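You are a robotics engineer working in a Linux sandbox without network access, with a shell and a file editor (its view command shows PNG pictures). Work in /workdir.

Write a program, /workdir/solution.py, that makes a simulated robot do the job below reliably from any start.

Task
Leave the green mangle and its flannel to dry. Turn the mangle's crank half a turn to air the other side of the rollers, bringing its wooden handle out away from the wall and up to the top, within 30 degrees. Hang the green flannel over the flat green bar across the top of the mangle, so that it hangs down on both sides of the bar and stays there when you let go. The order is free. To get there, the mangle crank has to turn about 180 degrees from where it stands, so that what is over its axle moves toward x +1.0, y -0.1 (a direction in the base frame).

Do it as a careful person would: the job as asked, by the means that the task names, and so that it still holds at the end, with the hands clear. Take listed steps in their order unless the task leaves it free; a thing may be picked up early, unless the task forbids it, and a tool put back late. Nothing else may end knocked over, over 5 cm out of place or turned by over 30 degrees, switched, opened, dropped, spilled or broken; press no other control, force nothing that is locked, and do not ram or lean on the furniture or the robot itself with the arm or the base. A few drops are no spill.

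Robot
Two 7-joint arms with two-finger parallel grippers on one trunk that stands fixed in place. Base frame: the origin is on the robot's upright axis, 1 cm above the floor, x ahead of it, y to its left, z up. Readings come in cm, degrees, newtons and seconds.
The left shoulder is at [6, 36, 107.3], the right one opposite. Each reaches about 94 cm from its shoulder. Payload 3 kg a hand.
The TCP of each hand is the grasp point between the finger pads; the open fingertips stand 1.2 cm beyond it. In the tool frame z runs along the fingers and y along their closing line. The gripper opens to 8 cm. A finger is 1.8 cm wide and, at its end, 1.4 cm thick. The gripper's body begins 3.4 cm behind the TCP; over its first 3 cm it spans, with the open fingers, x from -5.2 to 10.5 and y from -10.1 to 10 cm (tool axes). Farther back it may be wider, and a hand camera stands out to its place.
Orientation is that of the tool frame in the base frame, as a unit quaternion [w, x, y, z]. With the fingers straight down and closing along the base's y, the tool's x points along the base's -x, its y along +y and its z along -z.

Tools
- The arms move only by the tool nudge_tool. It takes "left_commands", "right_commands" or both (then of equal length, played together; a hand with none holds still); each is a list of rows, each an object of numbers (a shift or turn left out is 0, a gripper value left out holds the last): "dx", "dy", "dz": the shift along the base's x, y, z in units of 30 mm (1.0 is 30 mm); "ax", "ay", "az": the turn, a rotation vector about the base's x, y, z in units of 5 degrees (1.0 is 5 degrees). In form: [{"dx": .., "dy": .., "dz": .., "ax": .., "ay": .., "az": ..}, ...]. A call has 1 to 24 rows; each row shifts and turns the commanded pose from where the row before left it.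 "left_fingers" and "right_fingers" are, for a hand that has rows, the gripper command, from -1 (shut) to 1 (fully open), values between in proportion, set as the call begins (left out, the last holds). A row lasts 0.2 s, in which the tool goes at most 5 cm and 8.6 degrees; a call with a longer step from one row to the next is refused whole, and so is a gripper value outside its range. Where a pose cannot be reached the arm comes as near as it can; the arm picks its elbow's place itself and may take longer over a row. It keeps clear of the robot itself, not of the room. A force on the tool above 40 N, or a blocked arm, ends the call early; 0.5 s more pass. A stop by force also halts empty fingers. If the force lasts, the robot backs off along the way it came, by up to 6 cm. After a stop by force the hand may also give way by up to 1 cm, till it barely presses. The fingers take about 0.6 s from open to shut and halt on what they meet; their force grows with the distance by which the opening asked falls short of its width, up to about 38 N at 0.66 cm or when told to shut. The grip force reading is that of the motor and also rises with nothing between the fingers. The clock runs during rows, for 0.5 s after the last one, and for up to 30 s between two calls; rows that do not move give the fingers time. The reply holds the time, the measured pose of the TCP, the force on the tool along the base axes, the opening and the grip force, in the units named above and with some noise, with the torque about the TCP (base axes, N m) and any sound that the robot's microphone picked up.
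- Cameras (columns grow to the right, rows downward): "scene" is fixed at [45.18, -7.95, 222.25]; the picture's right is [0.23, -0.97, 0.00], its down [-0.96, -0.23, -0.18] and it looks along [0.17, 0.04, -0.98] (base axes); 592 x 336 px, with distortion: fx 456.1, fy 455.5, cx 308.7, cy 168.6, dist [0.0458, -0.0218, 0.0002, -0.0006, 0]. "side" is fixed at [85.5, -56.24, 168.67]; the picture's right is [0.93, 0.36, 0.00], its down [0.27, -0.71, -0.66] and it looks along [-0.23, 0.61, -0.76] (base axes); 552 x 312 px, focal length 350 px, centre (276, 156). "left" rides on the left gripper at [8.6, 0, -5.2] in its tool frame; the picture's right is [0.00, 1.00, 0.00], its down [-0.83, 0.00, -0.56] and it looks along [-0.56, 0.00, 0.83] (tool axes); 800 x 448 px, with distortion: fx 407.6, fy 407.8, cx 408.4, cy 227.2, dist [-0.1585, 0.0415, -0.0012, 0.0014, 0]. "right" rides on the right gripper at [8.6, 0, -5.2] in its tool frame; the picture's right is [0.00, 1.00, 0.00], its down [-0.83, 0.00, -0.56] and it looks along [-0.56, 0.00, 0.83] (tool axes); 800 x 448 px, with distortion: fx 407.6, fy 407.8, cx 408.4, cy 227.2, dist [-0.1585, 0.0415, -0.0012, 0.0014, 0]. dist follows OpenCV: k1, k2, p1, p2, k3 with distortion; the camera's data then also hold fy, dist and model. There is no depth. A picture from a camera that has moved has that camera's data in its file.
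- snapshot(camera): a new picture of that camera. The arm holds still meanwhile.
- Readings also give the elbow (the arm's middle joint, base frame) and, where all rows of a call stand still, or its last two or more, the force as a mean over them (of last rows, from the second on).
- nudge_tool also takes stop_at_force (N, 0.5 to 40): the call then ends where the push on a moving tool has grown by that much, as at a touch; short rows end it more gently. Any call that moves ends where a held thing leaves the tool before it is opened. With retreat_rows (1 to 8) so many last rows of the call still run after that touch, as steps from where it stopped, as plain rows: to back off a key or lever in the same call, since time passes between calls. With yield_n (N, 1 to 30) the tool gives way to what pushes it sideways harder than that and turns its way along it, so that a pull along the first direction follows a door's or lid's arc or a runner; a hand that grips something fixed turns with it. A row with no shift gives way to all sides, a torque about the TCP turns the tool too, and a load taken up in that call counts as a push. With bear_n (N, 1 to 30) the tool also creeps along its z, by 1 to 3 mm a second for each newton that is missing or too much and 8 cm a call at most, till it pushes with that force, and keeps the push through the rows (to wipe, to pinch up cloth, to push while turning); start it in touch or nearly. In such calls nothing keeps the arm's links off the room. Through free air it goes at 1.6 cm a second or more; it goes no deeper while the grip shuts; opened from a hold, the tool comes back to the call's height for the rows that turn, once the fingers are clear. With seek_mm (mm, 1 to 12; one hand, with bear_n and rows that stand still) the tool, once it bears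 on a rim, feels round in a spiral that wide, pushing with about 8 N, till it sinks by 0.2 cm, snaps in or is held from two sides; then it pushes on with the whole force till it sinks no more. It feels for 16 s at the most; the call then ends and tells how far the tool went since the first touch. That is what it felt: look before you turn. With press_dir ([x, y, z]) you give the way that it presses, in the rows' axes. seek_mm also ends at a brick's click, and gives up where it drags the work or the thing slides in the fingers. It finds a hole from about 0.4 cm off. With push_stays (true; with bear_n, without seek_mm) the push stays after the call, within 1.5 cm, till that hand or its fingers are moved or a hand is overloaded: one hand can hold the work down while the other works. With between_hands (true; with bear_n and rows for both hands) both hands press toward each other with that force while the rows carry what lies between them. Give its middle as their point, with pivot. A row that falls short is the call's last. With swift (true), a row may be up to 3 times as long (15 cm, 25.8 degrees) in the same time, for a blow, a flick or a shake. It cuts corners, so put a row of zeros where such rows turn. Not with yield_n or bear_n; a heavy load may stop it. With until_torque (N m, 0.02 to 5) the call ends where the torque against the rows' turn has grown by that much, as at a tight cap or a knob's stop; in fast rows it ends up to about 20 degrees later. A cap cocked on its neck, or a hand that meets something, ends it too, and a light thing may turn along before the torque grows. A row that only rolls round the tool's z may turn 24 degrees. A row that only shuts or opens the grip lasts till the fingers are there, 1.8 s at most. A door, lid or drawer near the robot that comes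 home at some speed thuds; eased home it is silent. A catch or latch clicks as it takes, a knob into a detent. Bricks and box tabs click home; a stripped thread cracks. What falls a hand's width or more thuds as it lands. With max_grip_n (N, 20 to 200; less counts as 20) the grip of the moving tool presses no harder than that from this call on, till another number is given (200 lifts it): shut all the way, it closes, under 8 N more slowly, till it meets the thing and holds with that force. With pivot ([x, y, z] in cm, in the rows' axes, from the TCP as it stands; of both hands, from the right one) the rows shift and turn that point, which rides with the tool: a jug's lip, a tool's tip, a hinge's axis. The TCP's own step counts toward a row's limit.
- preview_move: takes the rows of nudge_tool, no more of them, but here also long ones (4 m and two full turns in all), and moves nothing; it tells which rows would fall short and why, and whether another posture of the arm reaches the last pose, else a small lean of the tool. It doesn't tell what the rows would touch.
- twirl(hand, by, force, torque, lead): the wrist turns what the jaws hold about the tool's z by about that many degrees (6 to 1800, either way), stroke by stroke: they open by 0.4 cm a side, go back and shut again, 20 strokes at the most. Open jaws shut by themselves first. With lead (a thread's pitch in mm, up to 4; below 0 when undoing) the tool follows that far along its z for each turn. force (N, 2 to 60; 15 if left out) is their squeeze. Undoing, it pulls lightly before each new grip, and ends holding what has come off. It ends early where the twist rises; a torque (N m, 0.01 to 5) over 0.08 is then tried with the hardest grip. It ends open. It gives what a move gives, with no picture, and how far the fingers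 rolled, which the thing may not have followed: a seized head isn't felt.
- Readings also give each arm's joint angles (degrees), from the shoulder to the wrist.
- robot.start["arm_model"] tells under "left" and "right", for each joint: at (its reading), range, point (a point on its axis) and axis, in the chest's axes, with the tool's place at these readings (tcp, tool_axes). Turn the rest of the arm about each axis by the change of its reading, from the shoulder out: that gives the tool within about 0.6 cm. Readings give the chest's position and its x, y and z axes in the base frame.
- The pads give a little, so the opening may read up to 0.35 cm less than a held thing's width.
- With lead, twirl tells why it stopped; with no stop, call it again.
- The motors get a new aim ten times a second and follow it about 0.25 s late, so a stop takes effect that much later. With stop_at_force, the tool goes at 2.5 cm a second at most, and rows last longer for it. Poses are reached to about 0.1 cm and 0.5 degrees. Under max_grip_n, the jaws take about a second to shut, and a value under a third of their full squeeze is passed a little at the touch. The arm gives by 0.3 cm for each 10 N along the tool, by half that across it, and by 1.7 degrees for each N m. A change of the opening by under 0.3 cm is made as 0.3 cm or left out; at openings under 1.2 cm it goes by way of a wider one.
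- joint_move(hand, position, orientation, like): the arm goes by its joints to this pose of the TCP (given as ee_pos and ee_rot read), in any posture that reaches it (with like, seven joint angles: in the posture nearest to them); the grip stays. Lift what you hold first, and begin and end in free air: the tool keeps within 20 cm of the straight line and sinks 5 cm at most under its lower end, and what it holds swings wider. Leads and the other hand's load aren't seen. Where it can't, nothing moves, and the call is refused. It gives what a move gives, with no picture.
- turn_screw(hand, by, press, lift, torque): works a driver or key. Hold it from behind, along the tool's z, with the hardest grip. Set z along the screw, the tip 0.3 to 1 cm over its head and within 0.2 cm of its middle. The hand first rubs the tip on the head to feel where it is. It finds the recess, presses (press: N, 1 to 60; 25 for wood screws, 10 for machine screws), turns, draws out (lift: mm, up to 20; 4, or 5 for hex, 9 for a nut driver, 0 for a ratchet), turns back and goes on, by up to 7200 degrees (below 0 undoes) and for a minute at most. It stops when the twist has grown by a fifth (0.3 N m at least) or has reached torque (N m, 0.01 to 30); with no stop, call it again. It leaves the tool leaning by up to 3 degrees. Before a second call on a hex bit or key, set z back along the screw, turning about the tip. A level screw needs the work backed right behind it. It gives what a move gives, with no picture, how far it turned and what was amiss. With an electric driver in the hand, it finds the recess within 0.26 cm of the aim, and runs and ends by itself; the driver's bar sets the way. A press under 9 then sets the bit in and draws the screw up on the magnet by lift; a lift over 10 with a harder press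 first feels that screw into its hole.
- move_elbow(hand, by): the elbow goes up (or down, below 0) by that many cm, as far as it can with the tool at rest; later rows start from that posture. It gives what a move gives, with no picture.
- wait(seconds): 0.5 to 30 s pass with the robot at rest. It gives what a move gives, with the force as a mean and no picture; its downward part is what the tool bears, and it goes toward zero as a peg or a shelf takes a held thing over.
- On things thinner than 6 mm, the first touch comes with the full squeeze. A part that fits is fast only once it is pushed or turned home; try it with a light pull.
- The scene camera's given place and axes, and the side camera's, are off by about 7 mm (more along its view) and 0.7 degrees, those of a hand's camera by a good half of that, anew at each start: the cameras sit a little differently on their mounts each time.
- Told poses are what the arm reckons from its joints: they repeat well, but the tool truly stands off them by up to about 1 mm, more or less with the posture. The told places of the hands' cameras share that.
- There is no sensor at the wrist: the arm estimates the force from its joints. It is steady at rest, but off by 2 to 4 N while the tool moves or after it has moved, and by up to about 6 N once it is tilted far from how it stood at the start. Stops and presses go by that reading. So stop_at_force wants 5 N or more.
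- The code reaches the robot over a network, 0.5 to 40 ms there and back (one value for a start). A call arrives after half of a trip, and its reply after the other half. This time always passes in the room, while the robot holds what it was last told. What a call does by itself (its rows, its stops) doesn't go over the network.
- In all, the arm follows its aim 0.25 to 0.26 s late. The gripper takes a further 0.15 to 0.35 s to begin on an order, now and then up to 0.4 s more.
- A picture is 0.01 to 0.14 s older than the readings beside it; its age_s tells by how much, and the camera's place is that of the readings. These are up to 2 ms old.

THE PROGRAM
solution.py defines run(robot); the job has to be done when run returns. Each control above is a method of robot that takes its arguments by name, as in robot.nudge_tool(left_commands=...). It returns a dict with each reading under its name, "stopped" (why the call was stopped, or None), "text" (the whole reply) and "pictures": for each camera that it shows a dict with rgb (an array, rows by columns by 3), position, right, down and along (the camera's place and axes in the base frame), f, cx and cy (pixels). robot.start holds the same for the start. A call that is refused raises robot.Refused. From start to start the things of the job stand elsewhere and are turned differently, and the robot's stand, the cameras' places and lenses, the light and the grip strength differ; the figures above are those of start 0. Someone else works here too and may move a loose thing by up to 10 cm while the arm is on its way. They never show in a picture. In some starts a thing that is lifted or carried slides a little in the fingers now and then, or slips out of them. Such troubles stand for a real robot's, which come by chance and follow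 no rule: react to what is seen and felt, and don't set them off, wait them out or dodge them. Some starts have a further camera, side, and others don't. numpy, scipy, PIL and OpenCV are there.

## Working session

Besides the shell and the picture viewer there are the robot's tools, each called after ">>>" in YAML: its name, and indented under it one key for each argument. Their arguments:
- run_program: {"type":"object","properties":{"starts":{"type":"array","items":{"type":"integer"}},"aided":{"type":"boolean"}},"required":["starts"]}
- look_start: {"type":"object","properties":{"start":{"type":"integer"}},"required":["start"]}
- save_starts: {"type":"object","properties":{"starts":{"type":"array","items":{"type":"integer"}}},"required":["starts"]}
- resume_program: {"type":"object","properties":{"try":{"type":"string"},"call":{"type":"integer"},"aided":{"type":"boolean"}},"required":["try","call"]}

Start 0 reads:
time: 0.0
left_ee_pos: [58.95, 15.74, 122.2]
left_ee_rot: [0.0, -0.001, 1.0, 0.0]
left_contact_force: [0.0, 0.0, 0.0]
left_wrist_torque: [0.0, 0.0, 0.0]
left_grip_width: 7.99
left_finger_force: 0.1
left_joint angles: [15.7, 1.0, 5.3, 95.1, -0.1, 83.9, 21.1]
left_elbow: [14.21, 32.89, 138.7]
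right_ee_pos: [60.67, -33.44, 123.74]
right_ee_rot: [0.002, -0.001, 1.0, 0.0]
right_contact_force: [0.0, 0.0, 0.0]
right_wrist_torque: [0.0, 0.0, 0.0]
right_grip_width: 7.99
right_finger_force: 0.0
right_joint angles: [2.6, -2.4, 0.1, 96.9, 0.0, 85.3, 2.6]
right_elbow: [12.89, -35.69, 139.22]
chest position: [-0.01, -0.01, 107.31]
chest axes: [[1.0, 0.0, 0.0], [0.0, 1.0, 0.0], [0.0, 0.0, 1.0]]
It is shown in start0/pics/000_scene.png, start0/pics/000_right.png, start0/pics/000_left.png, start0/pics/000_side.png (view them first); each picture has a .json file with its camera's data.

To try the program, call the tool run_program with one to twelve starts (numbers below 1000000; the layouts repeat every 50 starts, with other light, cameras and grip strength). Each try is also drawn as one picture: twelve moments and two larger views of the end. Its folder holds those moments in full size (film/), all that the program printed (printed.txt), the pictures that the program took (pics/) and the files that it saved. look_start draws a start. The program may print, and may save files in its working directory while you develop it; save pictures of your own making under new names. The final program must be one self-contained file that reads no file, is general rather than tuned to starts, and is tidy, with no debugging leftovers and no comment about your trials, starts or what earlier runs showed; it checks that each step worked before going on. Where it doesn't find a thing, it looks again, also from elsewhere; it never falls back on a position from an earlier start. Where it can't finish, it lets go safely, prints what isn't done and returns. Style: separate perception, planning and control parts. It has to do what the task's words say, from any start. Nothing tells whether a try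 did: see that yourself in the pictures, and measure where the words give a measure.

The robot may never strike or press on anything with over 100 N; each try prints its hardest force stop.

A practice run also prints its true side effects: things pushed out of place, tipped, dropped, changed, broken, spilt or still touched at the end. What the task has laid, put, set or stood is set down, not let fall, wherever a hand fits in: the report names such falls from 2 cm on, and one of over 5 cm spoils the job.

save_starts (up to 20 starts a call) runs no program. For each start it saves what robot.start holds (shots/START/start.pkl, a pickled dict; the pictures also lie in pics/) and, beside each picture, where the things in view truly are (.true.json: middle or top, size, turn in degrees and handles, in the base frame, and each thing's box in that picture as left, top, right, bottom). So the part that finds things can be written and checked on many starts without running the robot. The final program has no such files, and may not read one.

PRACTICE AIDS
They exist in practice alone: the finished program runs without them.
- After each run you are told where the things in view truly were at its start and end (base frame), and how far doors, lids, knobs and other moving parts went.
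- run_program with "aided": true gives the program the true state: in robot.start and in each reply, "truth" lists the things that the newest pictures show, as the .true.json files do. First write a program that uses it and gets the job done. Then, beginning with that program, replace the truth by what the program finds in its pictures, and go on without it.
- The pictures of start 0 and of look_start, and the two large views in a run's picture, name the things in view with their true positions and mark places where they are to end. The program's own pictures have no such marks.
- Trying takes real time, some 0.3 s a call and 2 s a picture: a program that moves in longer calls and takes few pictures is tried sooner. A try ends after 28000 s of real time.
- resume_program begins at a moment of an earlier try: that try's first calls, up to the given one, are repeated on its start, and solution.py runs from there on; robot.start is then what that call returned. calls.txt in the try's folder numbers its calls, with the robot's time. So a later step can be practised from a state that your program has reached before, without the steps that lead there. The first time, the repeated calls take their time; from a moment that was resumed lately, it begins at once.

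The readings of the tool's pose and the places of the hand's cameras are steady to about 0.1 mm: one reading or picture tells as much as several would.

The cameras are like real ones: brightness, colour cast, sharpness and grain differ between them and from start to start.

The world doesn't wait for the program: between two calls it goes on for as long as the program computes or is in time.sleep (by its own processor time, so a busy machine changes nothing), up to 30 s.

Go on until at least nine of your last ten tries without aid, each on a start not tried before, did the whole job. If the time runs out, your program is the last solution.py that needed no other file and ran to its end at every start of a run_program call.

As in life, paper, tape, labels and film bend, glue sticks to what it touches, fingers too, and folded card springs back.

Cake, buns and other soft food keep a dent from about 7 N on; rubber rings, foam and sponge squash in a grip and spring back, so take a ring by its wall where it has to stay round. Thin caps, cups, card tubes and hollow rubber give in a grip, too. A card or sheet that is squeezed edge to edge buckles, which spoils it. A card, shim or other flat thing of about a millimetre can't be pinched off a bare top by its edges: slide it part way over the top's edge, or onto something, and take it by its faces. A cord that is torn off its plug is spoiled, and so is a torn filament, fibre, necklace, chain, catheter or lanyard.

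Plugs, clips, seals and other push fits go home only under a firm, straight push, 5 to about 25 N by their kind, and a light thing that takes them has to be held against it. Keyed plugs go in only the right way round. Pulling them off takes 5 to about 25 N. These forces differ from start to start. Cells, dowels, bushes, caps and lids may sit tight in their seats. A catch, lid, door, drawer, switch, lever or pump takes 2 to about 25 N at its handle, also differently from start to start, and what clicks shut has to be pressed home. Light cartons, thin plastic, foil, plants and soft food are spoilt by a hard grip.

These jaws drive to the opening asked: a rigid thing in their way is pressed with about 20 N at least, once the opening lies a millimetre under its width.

```bash
cd /workdir; ls -laR . | head -50; cat start0/pics/*.json; nproc; free -g
```

```text
.:
total 16
drwxr-xr-x  4 agent agent 4096 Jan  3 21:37 .
drwxr-xr-x 22 root  root  4096 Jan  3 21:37 ..
drwxr-xr-x  2 agent agent 4096 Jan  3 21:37 pics
drwxr-xr-x  3 agent agent 4096 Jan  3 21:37 start0

./pics:
total 8
drwxr-xr-x 2 agent agent 4096 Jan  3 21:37 .
drwxr-xr-x 4 agent agent 4096 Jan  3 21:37 ..

./start0:
total 12
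drwxr-xr-x 3 agent agent 4096 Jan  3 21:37 .
drwxr-xr-x 4 agent agent 4096 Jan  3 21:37 ..
drwxr-xr-x 2 agent agent 4096 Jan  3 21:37 pics

./start0/pics:
total 1700
drwxr-xr-x 2 agent agent   4096 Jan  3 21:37 .
drwxr-xr-x 3 agent agent   4096 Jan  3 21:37 ..
-rw-r--r-- 1 agent agent    274 Jan  1  1970 000_left.json
-rw-r--r-- 1 agent agent 552763 Jan  1  1970 000_left.png
-rw-r--r-- 1 agent agent    275 Jan  1  1970 000_right.json
-rw-r--r-- 1 agent agent 512817 Jan  1  1970 000_right.png
-rw-r--r-- 1 agent agent    275 Jan  1  1970 000_scene.json
-rw-r--r-- 1 agent agent 341113 Jan  1  1970 000_scene.png
-rw-r--r-- 1 agent agent    195 Jan  1  1970 000_side.json
-rw-r--r-- 1 agent agent 301867 Jan  1  1970 000_side.png
{"position": [50.25, 15.69, 127.21], "right": [0.0003, 1.0, -0.0004], "down": [0.8282, -0.0001, 0.5603], "along": [0.5603, -0.0006, -0.8282], "f": 407.6, "cx": 408.4, "cy": 227.2, "fy": 407.8, "dist": [-0.1585, 0.0415, -0.0012, 0.0014, 0], "model": "radial", "age_s": 0.094}{"position": [51.98, -33.46, 128.96], "right": [-0.0004, 1.0, -0.0013], "down": [0.8268, 0.0011, 0.5624], "along": [0.5624, -0.0009, -0.8269], "f": 407.6, "cx": 408.4, "cy": 227.2, "fy": 407.8, "dist": [-0.1585, 0.0415, -0.0012, 0.0014, 0], "model": "radial", "age_s": 0.108}{"position": [45.18, -7.95, 222.25], "right": [0.2303, -0.9731, 0.0], "down": [-0.9579, -0.2267, -0.1764], "along": [0.1716, 0.0406, -0.9843], "f": 456.1, "cx": 308.7, "cy": 168.6, "fy": 455.5, "dist": [0.0458, -0.0218, 0.0002, -0.0006, 0], "model": "radial", "age_s": 0.096}{"position": [85.5, -56.24, 168.67], "right": [0.9342, 0.3568, 0.0], "down": [0.2695, -0.7057, -0.6553], "along": [-0.2338, 0.6122, -0.7554], "f": 350.1, "cx": 276.0, "cy": 156.0, "age_s": 0.095}2
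               total        used        free      shared  buff/cache   available
Mem:               3           0           3           0           0           3
Swap:              0           0           0
```

View /workdir/start0/pics/000_scene.png

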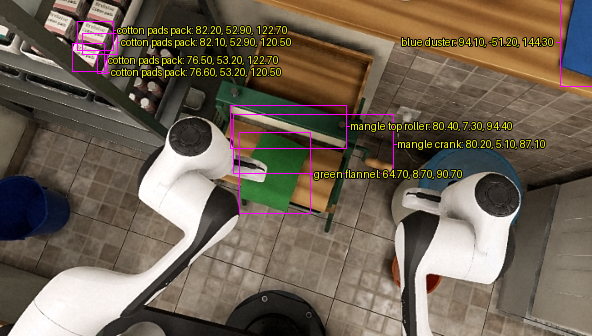

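View /workdir/start0/pics/000_right.png

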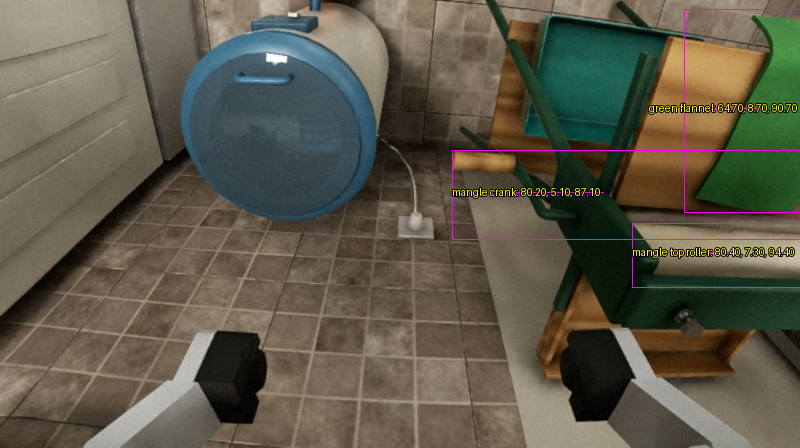

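View /workdir/start0/pics/000_left.png

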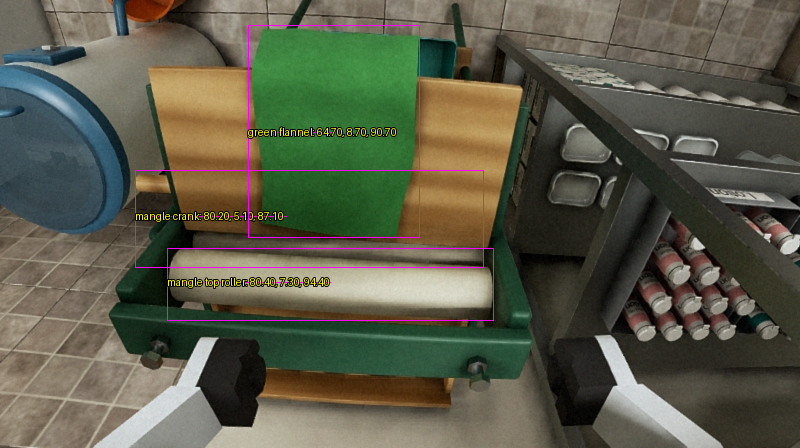

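View /workdir/start0/pics/000_side.png

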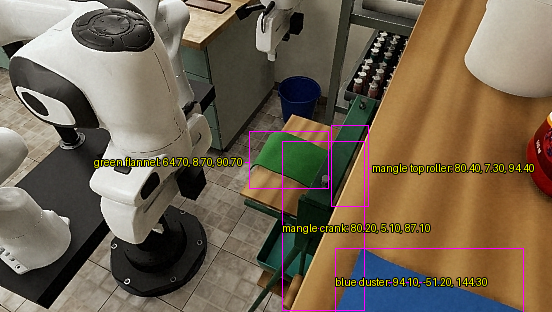

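>>> save_starts:
  starts: [0,1,2,3,4,5,6,7,8,9,10,11,12,13,14,15,16,17,18,19]

```text
shots/0: start.pkl, pics/000_scene.true.json, pics/000_right.true.json, pics/000_left.true.json, pics/000_side.true.json
shots/1: start.pkl, pics/000_scene.true.json, pics/000_right.true.json, pics/000_left.true.json, pics/000_side.true.json
shots/2: start.pkl, pics/000_scene.true.json, pics/000_right.true.json, pics/000_left.true.json, pics/000_side.true.json
shots/3: start.pkl, pics/000_scene.true.json, pics/000_right.true.json, pics/000_left.true.json, pics/000_side.true.json
shots/4: start.pkl, pics/000_scene.true.json, pics/000_right.true.json, pics/000_left.true.json, pics/000_side.true.json
shots/5: start.pkl, pics/000_scene.true.json, pics/000_right.true.json, pics/000_left.true.json, pics/000_side.true.json
shots/6: start.pkl, pics/000_scene.true.json, pics/000_right.true.json, pics/000_left.true.json, pics/000_side.true.json
shots/7: start.pkl, pics/000_scene.true.json, pics/000_right.true.json, pics/000_left.true.json, pics/000_side.true.json
shots/8: start.pkl, pics/000_scene.true.json, pics/000_right.true.json, pics/000_left.true.json, pics/000_side.true.json
shots/9: start.pkl, pics/000_scene.true.json, pics/000_right.true.json, pics/000_left.true.json, pics/000_side.true.json
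shots/10: start.pkl, pics/000_scene.true.json, pics/000_right.true.json, pics/000_left.true.json, pics/000_side.true.json
shots/11: start.pkl, pics/000_scene.true.json, pics/000_right.true.json, pics/000_left.true.json, pics/000_side.true.json
shots/12: start.pkl, pics/000_scene.true.json, pics/000_right.true.json, pics/000_left.true.json, pics/000_side.true.json
shots/13: start.pkl, pics/000_scene.true.json, pics/000_right.true.json, pics/000_left.true.json, pics/000_side.true.json
shots/14: start.pkl, pics/000_scene.true.json, pics/000_right.true.json, pics/000_left.true.json, pics/000_side.true.json
shots/15: start.pkl, pics/000_scene.true.json, pics/000_right.true.json, pics/000_left.true.json, pics/000_side.true.json
shots/16: start.pkl, pics/000_scene.true.json, pics/000_right.true.json, pics/000_left.true.json, pics/000_side.true.json
shots/17: start.pkl, pics/000_scene.true.json, pics/000_right.true.json, pics/000_left.true.json, pics/000_side.true.json
shots/18: start.pkl, pics/000_scene.true.json, pics/000_right.true.json, pics/000_left.true.json, pics/000_side.true.json
shots/19: start.pkl, pics/000_scene.true.json, pics/000_right.true.json, pics/000_left.true.json, pics/000_side.true.json
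```

```bash
cd /workdir; ls -R shots | head -40; for f in shots/0/pics/*.true.json; do echo $f; cat $f; echo; done
```

```text
shots:
0
1
10
11
12
13
14
15
16
17
18
19
2
3
4
5
6
7
8
9

shots/0:
pics
start.pkl

shots/0/pics:
000_left.json
000_left.png
000_left.true.json
000_right.json
000_right.png
000_right.true.json
000_scene.json
000_scene.png
000_scene.true.json
000_side.json
000_side.png
000_side.true.json

shots/0/pics/000_left.true.json
{"time_s": 0.0, "things": [{"name": "mangle crank", "centre": [80.2, 5.1, 87.1], "handles": [[78.0, -22.6, 74.0]], "moves": "turns", "axis": [0.08, 1.0, 0.0], "pivot": [80.4, 7.3, 88.0], "now": 0.0, "shut_open": [0.0, 360.0], "box": [135, 170, 483, 267]}, {"name": "green flannel", "centre": [64.7, 8.7, 90.7], "corners": [[74.1, -0.2, 91.1], [76.1, 14.7, 91.1], [55.7, 16.9, 88.4], [55.0, 2.1, 86.9]], "top_z": 91.7, "own_corners": [[55.0, 2.1, 86.9], [74.1, -0.2, 91.1], [76.1, 14.7, 91.1], [55.7, 16.9, 88.4]], "lies_open": 1.0, "box": [248, 25, 419, 237]}, {"name": "mangle top roller", "centre": [80.4, 7.3, 94.4], "moves": "turns", "axis": [-0.08, -1.0, 0.0], "pivot": [80.4, 7.3, 94.4], "now": 0.0, "shut_open": [0.0, 360.0], "box": [167, 248, 493, 320]}, {"name": "cotton pads pack", "centre": [76.5, 53.2, 122.7], "size": [6.0, 4.5, 2.2], "yaw": -93.0, "tilt": 0, "foot_top_z": [121.6, 123.8]}, {"name": "cotton pads pack", "centre": [76.6, 53.2, 120.5], "size": [6.0, 4.5, 2.2], "yaw": -93.0, "tilt": 0, "foot_top_z": [119.4, 121.6]}, {"name": "blue duster", "centre": [94.1, -51.2, 144.3], "corners": [[86.3, -58.5, 144.3], [101.1, -59.3, 144.3], [102.2, -43.6, 144.3], [87.5, -42.9, 144.7]], "top_z": 144.7, "own_corners": [[102.2, -43.6, 144.3], [87.5, -42.9, 144.7], [86.3, -58.5, 144.3], [101.1, -59.3, 144.3]], "lies_open": 1.0}, {"name":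 "cotton pads pack", "centre": [82.1, 52.9, 120.5], "size": [6.0, 4.5, 2.2], "yaw": -94.0, "tilt": 0, "foot_top_z": [119.4, 121.6]}, {"name": "cotton pads pack", "centre": [82.2, 52.9, 122.7], "size": [6.0, 4.5, 2.2], "yaw": -95.0, "tilt": 0, "foot_top_z": [121.6, 123.8]}]}
shots/0/pics/000_right.true.json
{"time_s": 0.0, "things": [{"name": "mangle crank", "centre": [80.2, 5.1, 87.1], "handles": [[78.0, -22.6, 74.0]], "moves": "turns", "axis": [0.08, 1.0, 0.0], "pivot": [80.4, 7.3, 88.0], "now": 0.0, "shut_open": [0.0, 360.0], "box": [452, 150, 830, 239]}, {"name": "green flannel", "centre": [64.7, 8.7, 90.7], "corners": [[74.1, -0.2, 91.1], [76.1, 14.7, 91.1], [55.7, 16.9, 88.4], [55.0, 2.1, 86.9]], "top_z": 91.7, "own_corners": [[55.0, 2.1, 86.9], [74.1, -0.2, 91.1], [76.1, 14.7, 91.1], [55.7, 16.9, 88.4]], "lies_open": 1.0, "box": [684, 9, 830, 212]}, {"name": "mangle top roller", "centre": [80.4, 7.3, 94.4], "moves": "turns", "axis": [-0.08, -1.0, 0.0], "pivot": [80.4, 7.3, 94.4], "now": 0.0, "shut_open": [0.0, 360.0], "box": [632, 223, 830, 287]}, {"name": "cotton pads pack", "centre": [76.5, 53.2, 122.7], "size": [6.0, 4.5, 2.2], "yaw": -93.0, "tilt": 0, "foot_top_z": [121.6, 123.8]}, {"name": "cotton pads pack", "centre": [76.6, 53.2, 120.5], "size": [6.0, 4.5, 2.2], "yaw": -93.0, "tilt": 0, "foot_top_z": [119.4, 121.6]}, {"name": "blue duster", "centre": [94.1, -51.2, 144.3], "corners": [[86.3, -58.5, 144.3], [101.1, -59.3, 144.3], [102.2, -43.6, 144.3], [87.5, -42.9, 144.7]], "top_z": 144.7, "own_corners": [[102.2, -43.6, 144.3], [87.5, -42.9, 144.7], [86.3, -58.5, 144.3], [101.1, -59.3, 144.3]], "lies_open": 1.0}, {"name": "cotton pads pack", "centre": [82.1, 52.9, 120.5], "size": [6.0, 4.5, 2.2], "yaw": -94.0, "tilt": 0, "foot_top_z": [119.4, 121.6]}, {"name":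 "cotton pads pack", "centre": [82.2, 52.9, 122.7], "size": [6.0, 4.5, 2.2], "yaw": -95.0, "tilt": 0, "foot_top_z": [121.6, 123.8]}]}
shots/0/pics/000_scene.true.json
{"time_s": 0.0, "things": [{"name": "mangle crank", "centre": [80.2, 5.1, 87.1], "handles": [[78.0, -22.6, 74.0]], "moves": "turns", "axis": [0.08, 1.0, 0.0], "pivot": [80.4, 7.3, 88.0], "now": 0.0, "shut_open": [0.0, 360.0], "box": [233, 114, 393, 173]}, {"name": "green flannel", "centre": [64.7, 8.7, 90.7], "corners": [[74.1, -0.2, 91.1], [76.1, 14.7, 91.1], [55.7, 16.9, 88.4], [55.0, 2.1, 86.9]], "top_z": 91.7, "own_corners": [[55.0, 2.1, 86.9], [74.1, -0.2, 91.1], [76.1, 14.7, 91.1], [55.7, 16.9, 88.4]], "lies_open": 1.0, "box": [239, 132, 310, 213]}, {"name": "mangle top roller", "centre": [80.4, 7.3, 94.4], "moves": "turns", "axis": [-0.08, -1.0, 0.0], "pivot": [80.4, 7.3, 94.4], "now": 0.0, "shut_open": [0.0, 360.0], "box": [230, 105, 346, 148]}, {"name": "cotton pads pack", "centre": [76.5, 53.2, 122.7], "size": [6.0, 4.5, 2.2], "yaw": -93.0, "tilt": 0, "foot_top_z": [121.6, 123.8], "box": [72, 43, 104, 71]}, {"name": "cotton pads pack", "centre": [76.6, 53.2, 120.5], "size": [6.0, 4.5, 2.2], "yaw": -93.0, "tilt": 0, "foot_top_z": [119.4, 121.6], "box": [97, 54, 107, 73]}, {"name": "blue duster", "centre": [94.1, -51.2, 144.3], "corners": [[86.3, -58.5, 144.3], [101.1, -59.3, 144.3], [102.2, -43.6, 144.3], [87.5, -42.9, 144.7]], "top_z": 144.7, "own_corners": [[102.2, -43.6, 144.3], [87.5, -42.9, 144.7], [86.3, -58.5, 144.3], [101.1, -59.3, 144.3]], "lies_open": 1.0, "box": [560, -7, 620, 86]}, {"name": "cotton pads pack", "centre": [82.1, 52.9, 120.5], "size": [6.0, 4.5, 2.2], "yaw": -94.0, "tilt": 0, "foot_top_z": [119.4, 121.6], "box": [82, 33, 117, 54]}, {"name": "cotton pads pack", "centre": [82.2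, 52.9, 122.7], "size": [6.0, 4.5, 2.2], "yaw": -95.0, "tilt": 0, "foot_top_z": [121.6, 123.8], "box": [77, 21, 113, 50]}]}
shots/0/pics/000_side.true.json
{"time_s": 0.0, "things": [{"name": "mangle crank", "centre": [80.2, 5.1, 87.1], "handles": [[78.0, -22.6, 74.0]], "moves": "turns", "axis": [0.08, 1.0, 0.0], "pivot": [80.4, 7.3, 88.0], "now": 0.0, "shut_open": [0.0, 360.0], "box": [282, 141, 364, 310]}, {"name": "green flannel", "centre": [64.7, 8.7, 90.7], "corners": [[74.1, -0.2, 91.1], [76.1, 14.7, 91.1], [55.7, 16.9, 88.4], [55.0, 2.1, 86.9]], "top_z": 91.7, "own_corners": [[55.0, 2.1, 86.9], [74.1, -0.2, 91.1], [76.1, 14.7, 91.1], [55.7, 16.9, 88.4]], "lies_open": 1.0, "box": [249, 131, 328, 188]}, {"name": "mangle top roller", "centre": [80.4, 7.3, 94.4], "moves": "turns", "axis": [-0.08, -1.0, 0.0], "pivot": [80.4, 7.3, 94.4], "now": 0.0, "shut_open": [0.0, 360.0], "box": [331, 125, 368, 206]}, {"name": "cotton pads pack", "centre": [76.5, 53.2, 122.7], "size": [6.0, 4.5, 2.2], "yaw": -93.0, "tilt": 0, "foot_top_z": [121.6, 123.8]}, {"name": "cotton pads pack", "centre": [76.6, 53.2, 120.5], "size": [6.0, 4.5, 2.2], "yaw": -93.0, "tilt": 0, "foot_top_z": [119.4, 121.6]}, {"name": "blue duster", "centre": [94.1, -51.2, 144.3], "corners": [[86.3, -58.5, 144.3], [101.1, -59.3, 144.3], [102.2, -43.6, 144.3], [87.5, -42.9, 144.7]], "top_z": 144.7, "own_corners": [[102.2, -43.6, 144.3], [87.5, -42.9, 144.7], [86.3, -58.5, 144.3], [101.1, -59.3, 144.3]], "lies_open": 1.0, "box": [335, 248, 523, 312]}, {"name": "cotton pads pack", "centre": [82.1, 52.9, 120.5], "size": [6.0, 4.5, 2.2], "yaw": -94.0, "tilt": 0, "foot_top_z": [119.4, 121.6]}, {"name": "cotton pads pack", "centre": [82.2, 52.9, 122.7], "size": [6.0, 4.5, 2.2], "yaw": -95.0, "tilt": 0, "foot_top_z": [121.6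, 123.8]}]}
```

>>> save_starts:
  starts: [20,21,22,23,24,25,26,27,28,29,30,31,32,33,34,35,36,37,38,39]

```text
shots/20: start.pkl, pics/000_scene.true.json, pics/000_right.true.json, pics/000_left.true.json, pics/000_side.true.json
shots/21: start.pkl, pics/000_scene.true.json, pics/000_right.true.json, pics/000_left.true.json, pics/000_side.true.json
shots/22: start.pkl, pics/000_scene.true.json, pics/000_right.true.json, pics/000_left.true.json, pics/000_side.true.json
shots/23: start.pkl, pics/000_scene.true.json, pics/000_right.true.json, pics/000_left.true.json, pics/000_side.true.json
shots/24: start.pkl, pics/000_scene.true.json, pics/000_right.true.json, pics/000_left.true.json, pics/000_side.true.json
shots/25: start.pkl, pics/000_scene.true.json, pics/000_right.true.json, pics/000_left.true.json, pics/000_side.true.json
shots/26: start.pkl, pics/000_scene.true.json, pics/000_right.true.json, pics/000_left.true.json, pics/000_side.true.json
shots/27: start.pkl, pics/000_scene.true.json, pics/000_right.true.json, pics/000_left.true.json, pics/000_side.true.json
shots/28: start.pkl, pics/000_scene.true.json, pics/000_right.true.json, pics/000_left.true.json, pics/000_side.true.json
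shots/29: start.pkl, pics/000_scene.true.json, pics/000_right.true.json, pics/000_left.true.json, pics/000_side.true.json
shots/30: start.pkl, pics/000_scene.true.json, pics/000_right.true.json, pics/000_left.true.json, pics/000_side.true.json
shots/31: start.pkl, pics/000_scene.true.json, pics/000_right.true.json, pics/000_left.true.json, pics/000_side.true.json
shots/32: start.pkl, pics/000_scene.true.json, pics/000_right.true.json, pics/000_left.true.json, pics/000_side.true.json
shots/33: start.pkl, pics/000_scene.true.json, pics/000_right.true.json, pics/000_left.true.json, pics/000_side.true.json
shots/34: start.pkl, pics/000_scene.true.json, pics/000_right.true.json, pics/000_left.true.json, pics/000_side.true.json
shots/35: start.pkl, pics/000_scene.true.json, pics/000_right.true.json, pics/000_left.true.json, pics/000_side.true.json
shots/36: start.pkl, pics/000_scene.true.json, pics/000_right.true.json, pics/000_left.true.json, pics/000_side.true.json
shots/37: start.pkl, pics/000_scene.true.json, pics/000_right.true.json, pics/000_left.true.json, pics/000_side.true.json
shots/38: start.pkl, pics/000_scene.true.json, pics/000_right.true.json, pics/000_left.true.json, pics/000_side.true.json
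shots/39: start.pkl, pics/000_scene.true.json, pics/000_right.true.json, pics/000_left.true.json, pics/000_side.true.json
```

```bash
cd /workdir; cat > tab.py <<'E'
import json,pickle,glob,numpy as np,os
for s in sorted(int(x) for x in os.listdir('shots')):
    t=json.load(open(f'shots/{s}/pics/000_scene.true.json'))['things']
    d={x['name']:x for x in t}
    st=pickle.load(open(f'shots/{s}/start.pkl','rb'))
    c=d.get('mangle crank');f=d.get('green flannel')
    if not c: print(s,'none',list(d));continue
    p=np.array(c['pivot']);h=np.array(c['handles'][0]);a=np.array(c['axis'])
    print(s,c['pivot'],c['axis'],np.round(h-p,1),'d',round(np.linalg.norm((h-p)[:2]),1),c['now'],'roll',round(d['mangle top roller']['pivot'][2]-p[2],1) if 'mangle top roller' in d else None,'fl',np.round(np.array(f['centre'])-p,1),f['top_z'],f['lies_open'],st['left_ee_pos'],st['right_ee_pos'],st['chest position'][2],len(st['pictures']),sorted(set(d)-{'mangle crank','green flannel','mangle top roller'}))
E
python3 tab.py; python3 -c "
import pickle
st=pickle.load(open('shots/0/start.pkl','rb'))
for k,v in st.items():
    if k!='pictures': print(k,v)
print({k:{a:(b if a!='rgb' else b.shape) for a,b in v.items()} for k,v in st['pictures'].items()})
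"; python3 -c "
import cv2,scipy,numpy;print(cv2.__version__,scipy.__version__,numpy.__version__)"; pip list 2>/dev/null
```

```text
0 [80.4, 7.3, 88.0] [0.08, 1.0, 0.0] [ -2.4 -29.9 -14. ] d 30.0 0.0 roll 6.4 fl [-15.7   1.4   2.7] 91.7 1.0 [58.95, 15.74, 122.2] [60.67, -33.44, 123.74] 107.31 4 ['blue duster', 'cotton pads pack']
1 [74.7, 13.0, 88.4] [0.01, 1.0, 0.0] [ -0.4 -30.  -14. ] d 30.0 0.0 roll 6.4 fl [-15.7   0.4   2.7] 92.1 1.0 [63.23, 21.17, 124.37] [60.08, -31.34, 131.38] 107.32 4 ['cotton pads crate', 'cotton pads pack']
2 [69.9, 22.2, 90.0] [-0.12, 0.99, 0.0] [  3.5 -29.8 -14. ] d 30.0 0.0 roll 6.4 fl [-15.6  -1.6   2.6] 93.7 1.0 [48.04, 31.29, 130.49] [46.74, -13.02, 133.39] 107.29 4 ['cotton pads crate', 'cotton pads pack']
3 [72.6, 11.9, 89.4] [-0.01, 1.0, 0.0] [  0.2 -30.  -14. ] d 30.0 0.0 roll 6.4 fl [-15.7   0.1   2.7] 93.1 1.0 [48.39, 23.13, 127.42] [48.92, -25.92, 127.71] 107.32 4 ['cotton pads pack']
4 [78.4, 18.3, 88.1] [-0.08, 1.0, 0.0] [  2.3 -29.9 -14. ] d 30.0 0.0 roll 6.4 fl [-15.6  -1.    2.6] 91.8 1.0 [47.0, 24.85, 125.84] [51.02, -20.89, 130.28] 107.31 4 ['cotton pads pack']
5 [78.6, 14.2, 89.8] [-0.08, 1.0, 0.0] [  2.4 -29.9 -14. ] d 30.0 0.0 roll None fl [-15.7  -1.1   2.7] 93.5 1.0 [46.39, 14.25, 129.08] [45.83, -15.84, 131.91] 107.28 4 []
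6 [72.1, 17.2, 89.8] [-0.06, 1.0, 0.0] [  1.9 -29.9 -14. ] d 30.0 0.0 roll 6.4 fl [-15.7  -0.8   2.6] 93.5 1.0 [62.6, 25.46, 127.97] [54.96, -16.4, 133.84] 107.3 4 ['cotton pads crate']
7 [72.2, 7.5, 88.3] [0.05, 1.0, 0.0] [ -1.6 -29.9 -14. ] d 29.9 0.0 roll 6.4 fl [-15.6   1.    2.6] 92.0 1.0 [47.5, 10.03, 130.06] [52.25, -24.27, 124.13] 107.29 4 []
8 [77.5, 10.9, 89.6] [0.01, 1.0, 0.0] [ -0.4 -30.  -14. ] d 30.0 0.0 roll 6.4 fl [-15.7   0.4   2.6] 93.3 1.0 [60.67, 17.05, 125.89] [63.28, -26.06, 125.14] 107.3 4 ['blue duster', 'cotton pads pack']
9 [73.2, 21.1, 89.2] [-0.08, 1.0, 0.0] [  2.4 -29.9 -14. ] d 30.0 0.0 roll 6.4 fl [-15.7  -1.1   2.6] 92.9 1.0 [52.42, 33.49, 132.03] [52.4, -12.54, 125.65] 107.31 4 ['cotton pads crate', 'cotton pads pack']
10 [72.6, 21.4, 89.4] [-0.11, 0.99, 0.0] [  3.2 -29.8 -14. ] d 30.0 0.0 roll 6.4 fl [-15.6  -1.5   2.7] 93.1 1.0 [51.89, 21.95, 128.12] [56.43, -22.79, 127.96] 107.29 4 ['cotton pads pack']
11 [72.9, 16.7, 89.0] [-0.05, 1.0, 0.0] [  1.6 -30.  -14. ] d 30.0 0.0 roll 6.4 fl [-15.7  -0.7   2.6] 92.7 1.0 [53.5, 22.48, 125.75] [58.79, -19.49, 130.15] 107.3 4 ['blue duster']
12 [70.9, 10.9, 89.0] [0.06, 1.0, 0.0] [ -1.8 -30.  -14. ] d 30.1 0.0 roll None fl [-15.7   1.1   2.6] 92.6 1.0 [44.55, 19.28, 133.35] [47.54, -25.76, 130.92] 107.29 4 ['cotton pads pack']
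13 [75.3, 16.4, 89.3] [-0.03, 1.0, 0.0] [  1. -30. -14.] d 30.0 0.0 roll 6.4 fl [-15.6  -0.3   2.6] 93.0 1.0 [58.69, 33.13, 126.17] [55.37, -28.91, 125.91] 107.31 4 ['cotton pads crate', 'cotton pads pack', 'mini lotion bottle flip top']
14 [70.4, 9.8, 88.8] [0.0, 1.0, 0.0] [  0.1 -30.  -14. ] d 30.0 0.0 roll 6.4 fl [-15.7   0.2   2.6] 92.5 1.0 [51.79, 20.83, 127.8] [55.65, -33.2, 129.9] 107.31 4 ['cotton pads crate']
15 [73.9, 17.7, 90.0] [-0.03, 1.0, 0.0] [  0.9 -30.  -14. ] d 30.0 0.0 roll 6.3 fl [-15.7  -0.2   2.6] 93.6 1.0 [53.82, 20.53, 126.25] [44.73, -18.7, 132.68] 107.3 4 ['cotton pads pack']
16 [70.0, 24.4, 89.6] [-0.11, 0.99, 0.0] [  3.1 -29.8 -14. ] d 30.0 0.0 roll 6.4 fl [-15.7  -1.4   2.6] 93.2 1.0 [58.71, 28.97, 132.33] [47.8, -8.23, 128.31] 107.3 4 ['kitchen roll', 'toilet roll']
17 [76.2, 17.4, 89.3] [-0.02, 1.0, 0.0] [  0.5 -30.  -14. ] d 30.0 0.0 roll 6.4 fl [-15.6  -0.1   2.6] 92.9 1.0 [57.78, 29.61, 125.63] [59.61, -27.71, 127.37] 107.31 4 ['blue duster', 'cotton pads crate', 'cotton pads pack']
18 [77.0, 13.9, 88.6] [-0.06, 1.0, 0.0] [  1.8 -29.9 -14. ] d 30.0 0.0 roll 6.4 fl [-15.6  -0.7   2.6] 92.3 1.0 [57.37, 20.56, 123.4] [44.92, -18.4, 130.35] 107.31 4 []
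19 [79.2, 13.6, 88.6] [-0.05, 1.0, 0.0] [  1.6 -29.9 -14. ] d 29.9 0.0 roll 6.4 fl [-15.6  -0.6   2.6] 92.2 1.0 [58.43, 20.27, 131.02] [54.88, -21.34, 128.44] 107.3 4 ['cotton pads pack']
20 [74.6, 12.6, 89.0] [-0.01, 1.0, 0.0] [  0.2 -30.  -14. ] d 30.0 0.0 roll 6.4 fl [-15.7   0.1   2.6] 92.6 1.0 [64.6, 25.32, 124.1] [53.23, -20.04, 127.41] 107.3 4 ['cotton pads crate', 'cotton pads pack', 'mini lotion bottle flip top']
21 [75.4, 21.4, 89.3] [-0.1, 1.0, 0.0] [  3.  -29.8 -14. ] d 30.0 0.0 roll 6.4 fl [-15.6  -1.3   2.6] 93.0 1.0 [51.05, 32.31, 123.75] [46.9, -12.34, 129.31] 107.29 4 ['cotton pads crate', 'cotton pads pack']
22 [76.8, 5.3, 88.1] [0.1, 0.99, 0.0] [ -3.1 -29.8 -14. ] d 30.0 0.0 roll 6.4 fl [-15.5   1.9   2.6] 91.8 1.0 [47.73, 8.76, 125.78] [42.84, -30.11, 131.38] 107.29 4 []
23 [78.8, 1.6, 88.0] [0.1, 1.0, 0.0] [ -2.9 -29.9 -14. ] d 30.0 0.0 roll 6.4 fl [-15.6   1.7   2.7] 91.7 1.0 [57.7, 16.42, 123.66] [48.81, -33.51, 124.32] 107.28 4 ['cotton pads crate', 'cotton pads pack']
24 [76.5, 18.2, 89.6] [-0.1, 0.99, 0.0] [  3.1 -29.9 -14. ] d 30.1 0.0 roll 6.4 fl [-15.6  -1.5   2.6] 93.2 1.0 [54.96, 19.16, 130.87] [53.99, -25.23, 132.98] 107.29 4 ['cotton pads pack']
25 [74.8, 2.6, 89.2] [0.06, 1.0, 0.0] [ -1.8 -29.9 -14. ] d 30.0 0.0 roll 6.4 fl [-15.6   1.1   2.7] 92.9 1.0 [47.59, 9.21, 129.27] [52.17, -37.45, 128.77] 107.3 4 []
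26 [72.6, 22.0, 89.0] [-0.11, 0.99, 0.0] [  3.2 -29.8 -14. ] d 30.0 0.0 roll 6.4 fl [-15.6  -1.5   2.7] 92.7 1.0 [57.49, 32.2, 133.95] [51.19, -19.61, 129.67] 107.29 4 ['cotton pads crate', 'cotton pads pack', 'kitchen roll']
27 [73.9, -0.6, 88.8] [0.12, 0.99, 0.0] [ -3.7 -29.8 -14. ] d 30.0 0.0 roll None fl [-15.6   2.1   2.6] 92.5 1.0 [47.75, 8.73, 131.52] [51.94, -39.51, 124.78] 107.29 4 ['blue duster', 'cotton pads pack']
28 [74.3, -0.3, 88.1] [0.11, 0.99, 0.0] [ -3.4 -29.8 -14. ] d 30.0 0.0 roll None fl [-15.5   2.    2.7] 91.8 1.0 [47.57, 9.65, 129.82] [45.5, -32.48, 125.89] 107.3 4 ['cotton pads pack']
29 [81.1, 6.5, 89.7] [0.12, 0.99, 0.0] [ -3.6 -29.8 -14. ] d 30.0 0.0 roll None fl [-15.6   2.    2.7] 93.4 1.0 [52.32, 19.78, 132.52] [54.37, -23.79, 127.2] 107.31 4 ['cotton pads pack']
30 [75.9, 10.3, 88.1] [-0.02, 1.0, 0.0] [  0.5 -30.  -14. ] d 30.0 0.0 roll None fl [-15.7  -0.1   2.6] 91.8 1.0 [50.85, 12.75, 131.73] [59.26, -34.99, 130.93] 107.28 4 []
31 [74.4, 20.0, 89.2] [-0.07, 1.0, 0.0] [  2.3 -29.9 -14. ] d 30.0 0.0 roll 6.4 fl [-15.6  -1.    2.7] 92.9 1.0 [56.56, 24.74, 131.8] [46.81, -12.68, 131.47] 107.3 4 ['cotton pads pack']
32 [77.1, 19.7, 88.5] [-0.1, 0.99, 0.0] [  3.1 -29.8 -14. ] d 30.0 0.0 roll 6.4 fl [-15.6  -1.4   2.7] 92.2 1.0 [50.64, 27.81, 125.67] [53.16, -23.55, 131.43] 107.3 4 ['cotton pads pack']
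33 [72.3, 11.6, 88.1] [-0.04, 1.0, 0.0] [  1.2 -29.9 -14. ] d 29.9 0.0 roll 6.4 fl [-15.7  -0.4   2.6] 91.8 1.0 [54.76, 14.1, 124.41] [52.79, -22.55, 132.37] 107.31 4 []
34 [77.7, 19.5, 89.7] [-0.11, 0.99, 0.0] [  3.5 -29.8 -14. ] d 30.0 0.0 roll 6.4 fl [-15.5  -1.6   2.6] 93.4 1.0 [52.66, 20.1, 131.98] [56.12, -19.49, 125.4] 107.31 4 []
35 [72.5, 21.7, 88.4] [-0.11, 0.99, 0.0] [  3.3 -29.8 -14. ] d 30.0 0.0 roll 6.4 fl [-15.6  -1.5   2.6] 92.1 1.0 [54.41, 32.21, 131.43] [54.89, -14.0, 124.72] 107.32 4 ['cotton pads crate', 'cotton pads pack']
36 [73.4, 14.3, 89.1] [-0.06, 1.0, 0.0] [  1.6 -29.9 -14. ] d 29.9 0.0 roll 6.4 fl [-15.7  -0.6   2.7] 92.8 1.0 [58.0, 28.66, 126.08] [45.76, -16.11, 133.03] 107.3 4 ['cotton pads crate', 'cotton pads pack', 'mini lotion bottle flip top']
37 [74.9, 21.7, 88.0] [-0.06, 1.0, 0.0] [  1.9 -30.  -14. ] d 30.1 0.0 roll 6.4 fl [-15.7  -0.8   2.7] 91.7 1.0 [50.91, 30.79, 126.35] [58.32, -17.61, 128.12] 107.31 4 ['blue duster', 'cotton pads pack']
38 [74.7, 13.8, 89.7] [-0.07, 1.0, 0.0] [  2.1 -29.9 -14. ] d 30.0 0.0 roll 6.4 fl [-15.7  -0.9   2.7] 93.4 1.0 [50.14, 22.66, 124.21] [48.04, -18.96, 126.82] 107.28 4 []
39 [75.5, 20.5, 89.1] [-0.07, 1.0, 0.0] [  2.2 -29.9 -14. ] d 30.0 0.0 roll 6.4 fl [-15.7  -1.    2.6] 92.8 1.0 [62.29, 29.74, 124.59] [52.57, -21.75, 124.85] 107.29 4 ['cotton pads crate', 'cotton pads pack']
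stopped None
text time: 0.0
left_ee_pos: [58.95, 15.74, 122.2]
left_ee_rot: [0.0, -0.001, 1.0, 0.0]
left_contact_force: [0.0, 0.0, 0.0]
left_wrist_torque: [0.0, 0.0, 0.0]
left_grip_width: 7.99
left_finger_force: 0.1
left_joint angles: [15.7, 1.0, 5.3, 95.1, -0.1, 83.9, 21.1]
left_elbow: [14.21, 32.89, 138.7]
right_ee_pos: [60.67, -33.44, 123.74]
right_ee_rot: [0.002, -0.001, 1.0, 0.0]
right_contact_force: [0.0, 0.0, 0.0]
right_wrist_torque: [0.0, 0.0, 0.0]
right_grip_width: 7.99
right_finger_force: 0.0
right_joint angles: [2.6, -2.4, 0.1, 96.9, 0.0, 85.3, 2.6]
right_elbow: [12.89, -35.69, 139.22]
chest position: [-0.01, -0.01, 107.31]
chest axes: [[1.0, 0.0, 0.0], [0.0, 1.0, 0.0], [0.0, 0.0, 1.0]]
time 0.0
left_ee_pos [58.95, 15.74, 122.2]
left_ee_rot [0.0, -0.001, 1.0, 0.0]
left_contact_force [0.0, 0.0, 0.0]
left_wrist_torque [0.0, 0.0, 0.0]
left_grip_width 7.99
left_finger_force 0.1
left_joint angles [15.7, 1.0, 5.3, 95.1, -0.1, 83.9, 21.1]
left_elbow [14.21, 32.89, 138.7]
right_ee_pos [60.67, -33.44, 123.74]
right_ee_rot [0.002, -0.001, 1.0, 0.0]
right_contact_force [0.0, 0.0, 0.0]
right_wrist_torque [0.0, 0.0, 0.0]
right_grip_width 7.99
right_finger_force 0.0
right_joint angles [2.6, -2.4, 0.1, 96.9, 0.0, 85.3, 2.6]
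right_elbow [12.89, -35.69, 139.22]
chest position [-0.01, -0.01, 107.31]
chest axes [[1.0, 0.0, 0.0], [0.0, 1.0, 0.0], [0.0, 0.0, 1.0]]
arm_model {'left': {'at': [15.67, 1.01, 5.34, 95.06, -0.11, 83.9, 21.07], 'range': [[-164.0, 164.0], [-99.0, 99.0], [-164.0, 164.0], [6.0, 174.0], [-164.0, 164.0], [-33.0, 179.0], [-209.0, 119.0]], 'point': [[6.0, 36.0, 0.0], [6.0, 36.0, 0.0], [6.54, 35.85, 31.6], [14.24, 32.89, 31.45], [50.7, 18.9, 35.59], [50.7, 18.9, 35.59], [58.92, 15.74, 24.9]], 'axis': [[0.0, 0.0, -1.0], [0.2701, 0.9628, 0.0], [-0.017, 0.0048, -0.9998], [0.3585, 0.9335, -0.0016], [-0.9282, 0.3566, 0.1058], [0.3587, 0.9335, 0.0003], [-0.0005, -0.0001, 1.0]], 'slides': [False, False, False, False, False, False, False], 'tcp': [58.93, 15.74, 14.9], 'tool_axes': [[-1.0, -0.001, -0.0005], [-0.001, 1.0, 0.0001], [0.0005, 0.0001, -1.0]]}, 'right': {'at': [2.58, -2.36, 0.11, 96.88, -0.04, 85.3, 2.6], 'range': [[-164.0, 164.0], [-99.0, 99.0], [-164.0, 164.0], [6.0, 174.0], [-164.0, 164.0], [-33.0, 179.0], [-209.0, 119.0]], 'point': [[6.0, -36.0, 0.0], [6.0, -36.0, 0.0], [4.7, -36.06, 31.57], [12.93, -35.67, 31.91], [51.82, -33.84, 37.11], [51.82, -33.84, 37.11], [60.64, -33.43, 26.44]], 'axis': [[0.0, 0.0, 1.0], [-0.0451, 0.999, 0.0], [-0.0412, -0.0019, 0.9992], [-0.047, 0.9989, -0.0001], [0.9958, 0.0469, -0.0788], [-0.0471, 0.9989, -0.0007], [0.0032, -0.0005, -1.0]], 'slides': [False, False, False, False, False, False, False], 'tcp': [60.68, -33.44, 16.44], 'tool_axes': [[-1.0, -0.0017, -0.0032], [-0.0017, 1.0, -0.0005], [0.0032, -0.0005, -1.0]]}}
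{'scene': {'position': array([ 45.18,  -7.95, 222.25]), 'right': array([ 0.2303, -0.9731,  0.    ]), 'down': array([-0.9579, -0.2267, -0.1764]), 'along': array([ 0.1716,  0.0406, -0.9843]), 'f': 456.1, 'cx': 308.7, 'cy': 168.6, 'fy': 455.5, 'dist': array([ 0.0458, -0.0218,  0.0002, -0.0006,  0.    ]), 'model': 'radial', 'age_s': 0.096, 'rgb': (336, 592, 3)}, 'right': {'position': array([ 51.98, -33.46, 128.96]), 'right': array([-4.0e-04,  1.0e+00, -1.3e-03]), 'down': array([0.8268, 0.0011, 0.5624]), 'along': array([ 0.5624, -0.0009, -0.8269]), 'f': 407.6, 'cx': 408.4, 'cy': 227.2, 'fy': 407.8, 'dist': array([-0.1585,  0.0415, -0.0012,  0.0014,  0.    ]), 'model': 'radial', 'age_s': 0.108, 'rgb': (448, 800, 3)}, 'left': {'position': array([ 50.25,  15.69, 127.21]), 'right': array([ 3.e-04,  1.e+00, -4.e-04]), 'down': array([ 8.282e-01, -1.000e-04,  5.603e-01]), 'along': array([ 5.603e-01, -6.000e-04, -8.282e-01]), 'f': 407.6, 'cx': 408.4, 'cy': 227.2, 'fy': 407.8, 'dist': array([-0.1585,  0.0415, -0.0012,  0.0014,  0.    ]), 'model': 'radial', 'age_s': 0.094, 'rgb': (448, 800, 3)}, 'side': {'position': array([ 85.5 , -56.24, 168.67]), 'right': array([0.9342, 0.3568, 0.    ]), 'down': array([ 0.2695, -0.7057, -0.6553]), 'along': array([-0.2338,  0.6122, -0.7554]), 'f': 350.1, 'cx': 276.0, 'cy': 156.0, 'age_s': 0.095, 'rgb': (312, 552, 3)}}
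4.12.0 1.16.1 2.3.5
```

```bash
cd /workdir; cat > mont.py <<'E'
import sys,cv2,numpy as np
def mont(files,out,cols=3,w=640,labels=None):
    ims=[]
    for i,f in enumerate(files):
        im=cv2.imread(f) if isinstance(f,str) else f
        im=cv2.resize(im,(w,int(w*0.565)),interpolation=cv2.INTER_AREA if im.shape[1]>w else cv2.INTER_CUBIC)
        lab=labels[i] if labels else (f[-28:] if isinstance(f,str) else str(i))
        cv2.putText(im,lab,(4,14),0,0.45,(0,255,255),1)
        ims.append(im)
    while len(ims)%cols: ims.append(ims[0]*0)
    cv2.imwrite(out,np.vstack([np.hstack(ims[i:i+cols]) for i in range(0,len(ims),cols)]))
if __name__=='__main__':
    mont(sys.argv[4:],sys.argv[1],int(sys.argv[2]),int(sys.argv[3]))
E
mkdir -p v; python3 mont.py v/a.png 3 592 $(for i in 1 2 3 5 12 16 22 27 29; do echo shots/$i/pics/000_scene.png; done);  python3 mont.py v/b.png 3 600 $(for i in 1 2 3 5 12 16 22 27 29; do echo shots/$i/pics/000_left.png; done); python3 mont.py v/c.png 3 600 $(for i in 1 2 3 5 12 16 22 27 29; do echo shots/$i/pics/000_right.png; done); python3 mont.py v/d.png 3 552 $(for i in 1 2 3 5 12 16 22 27 29; do echo shots/$i/pics/000_side.png; done)
```

```text
(no output)
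```

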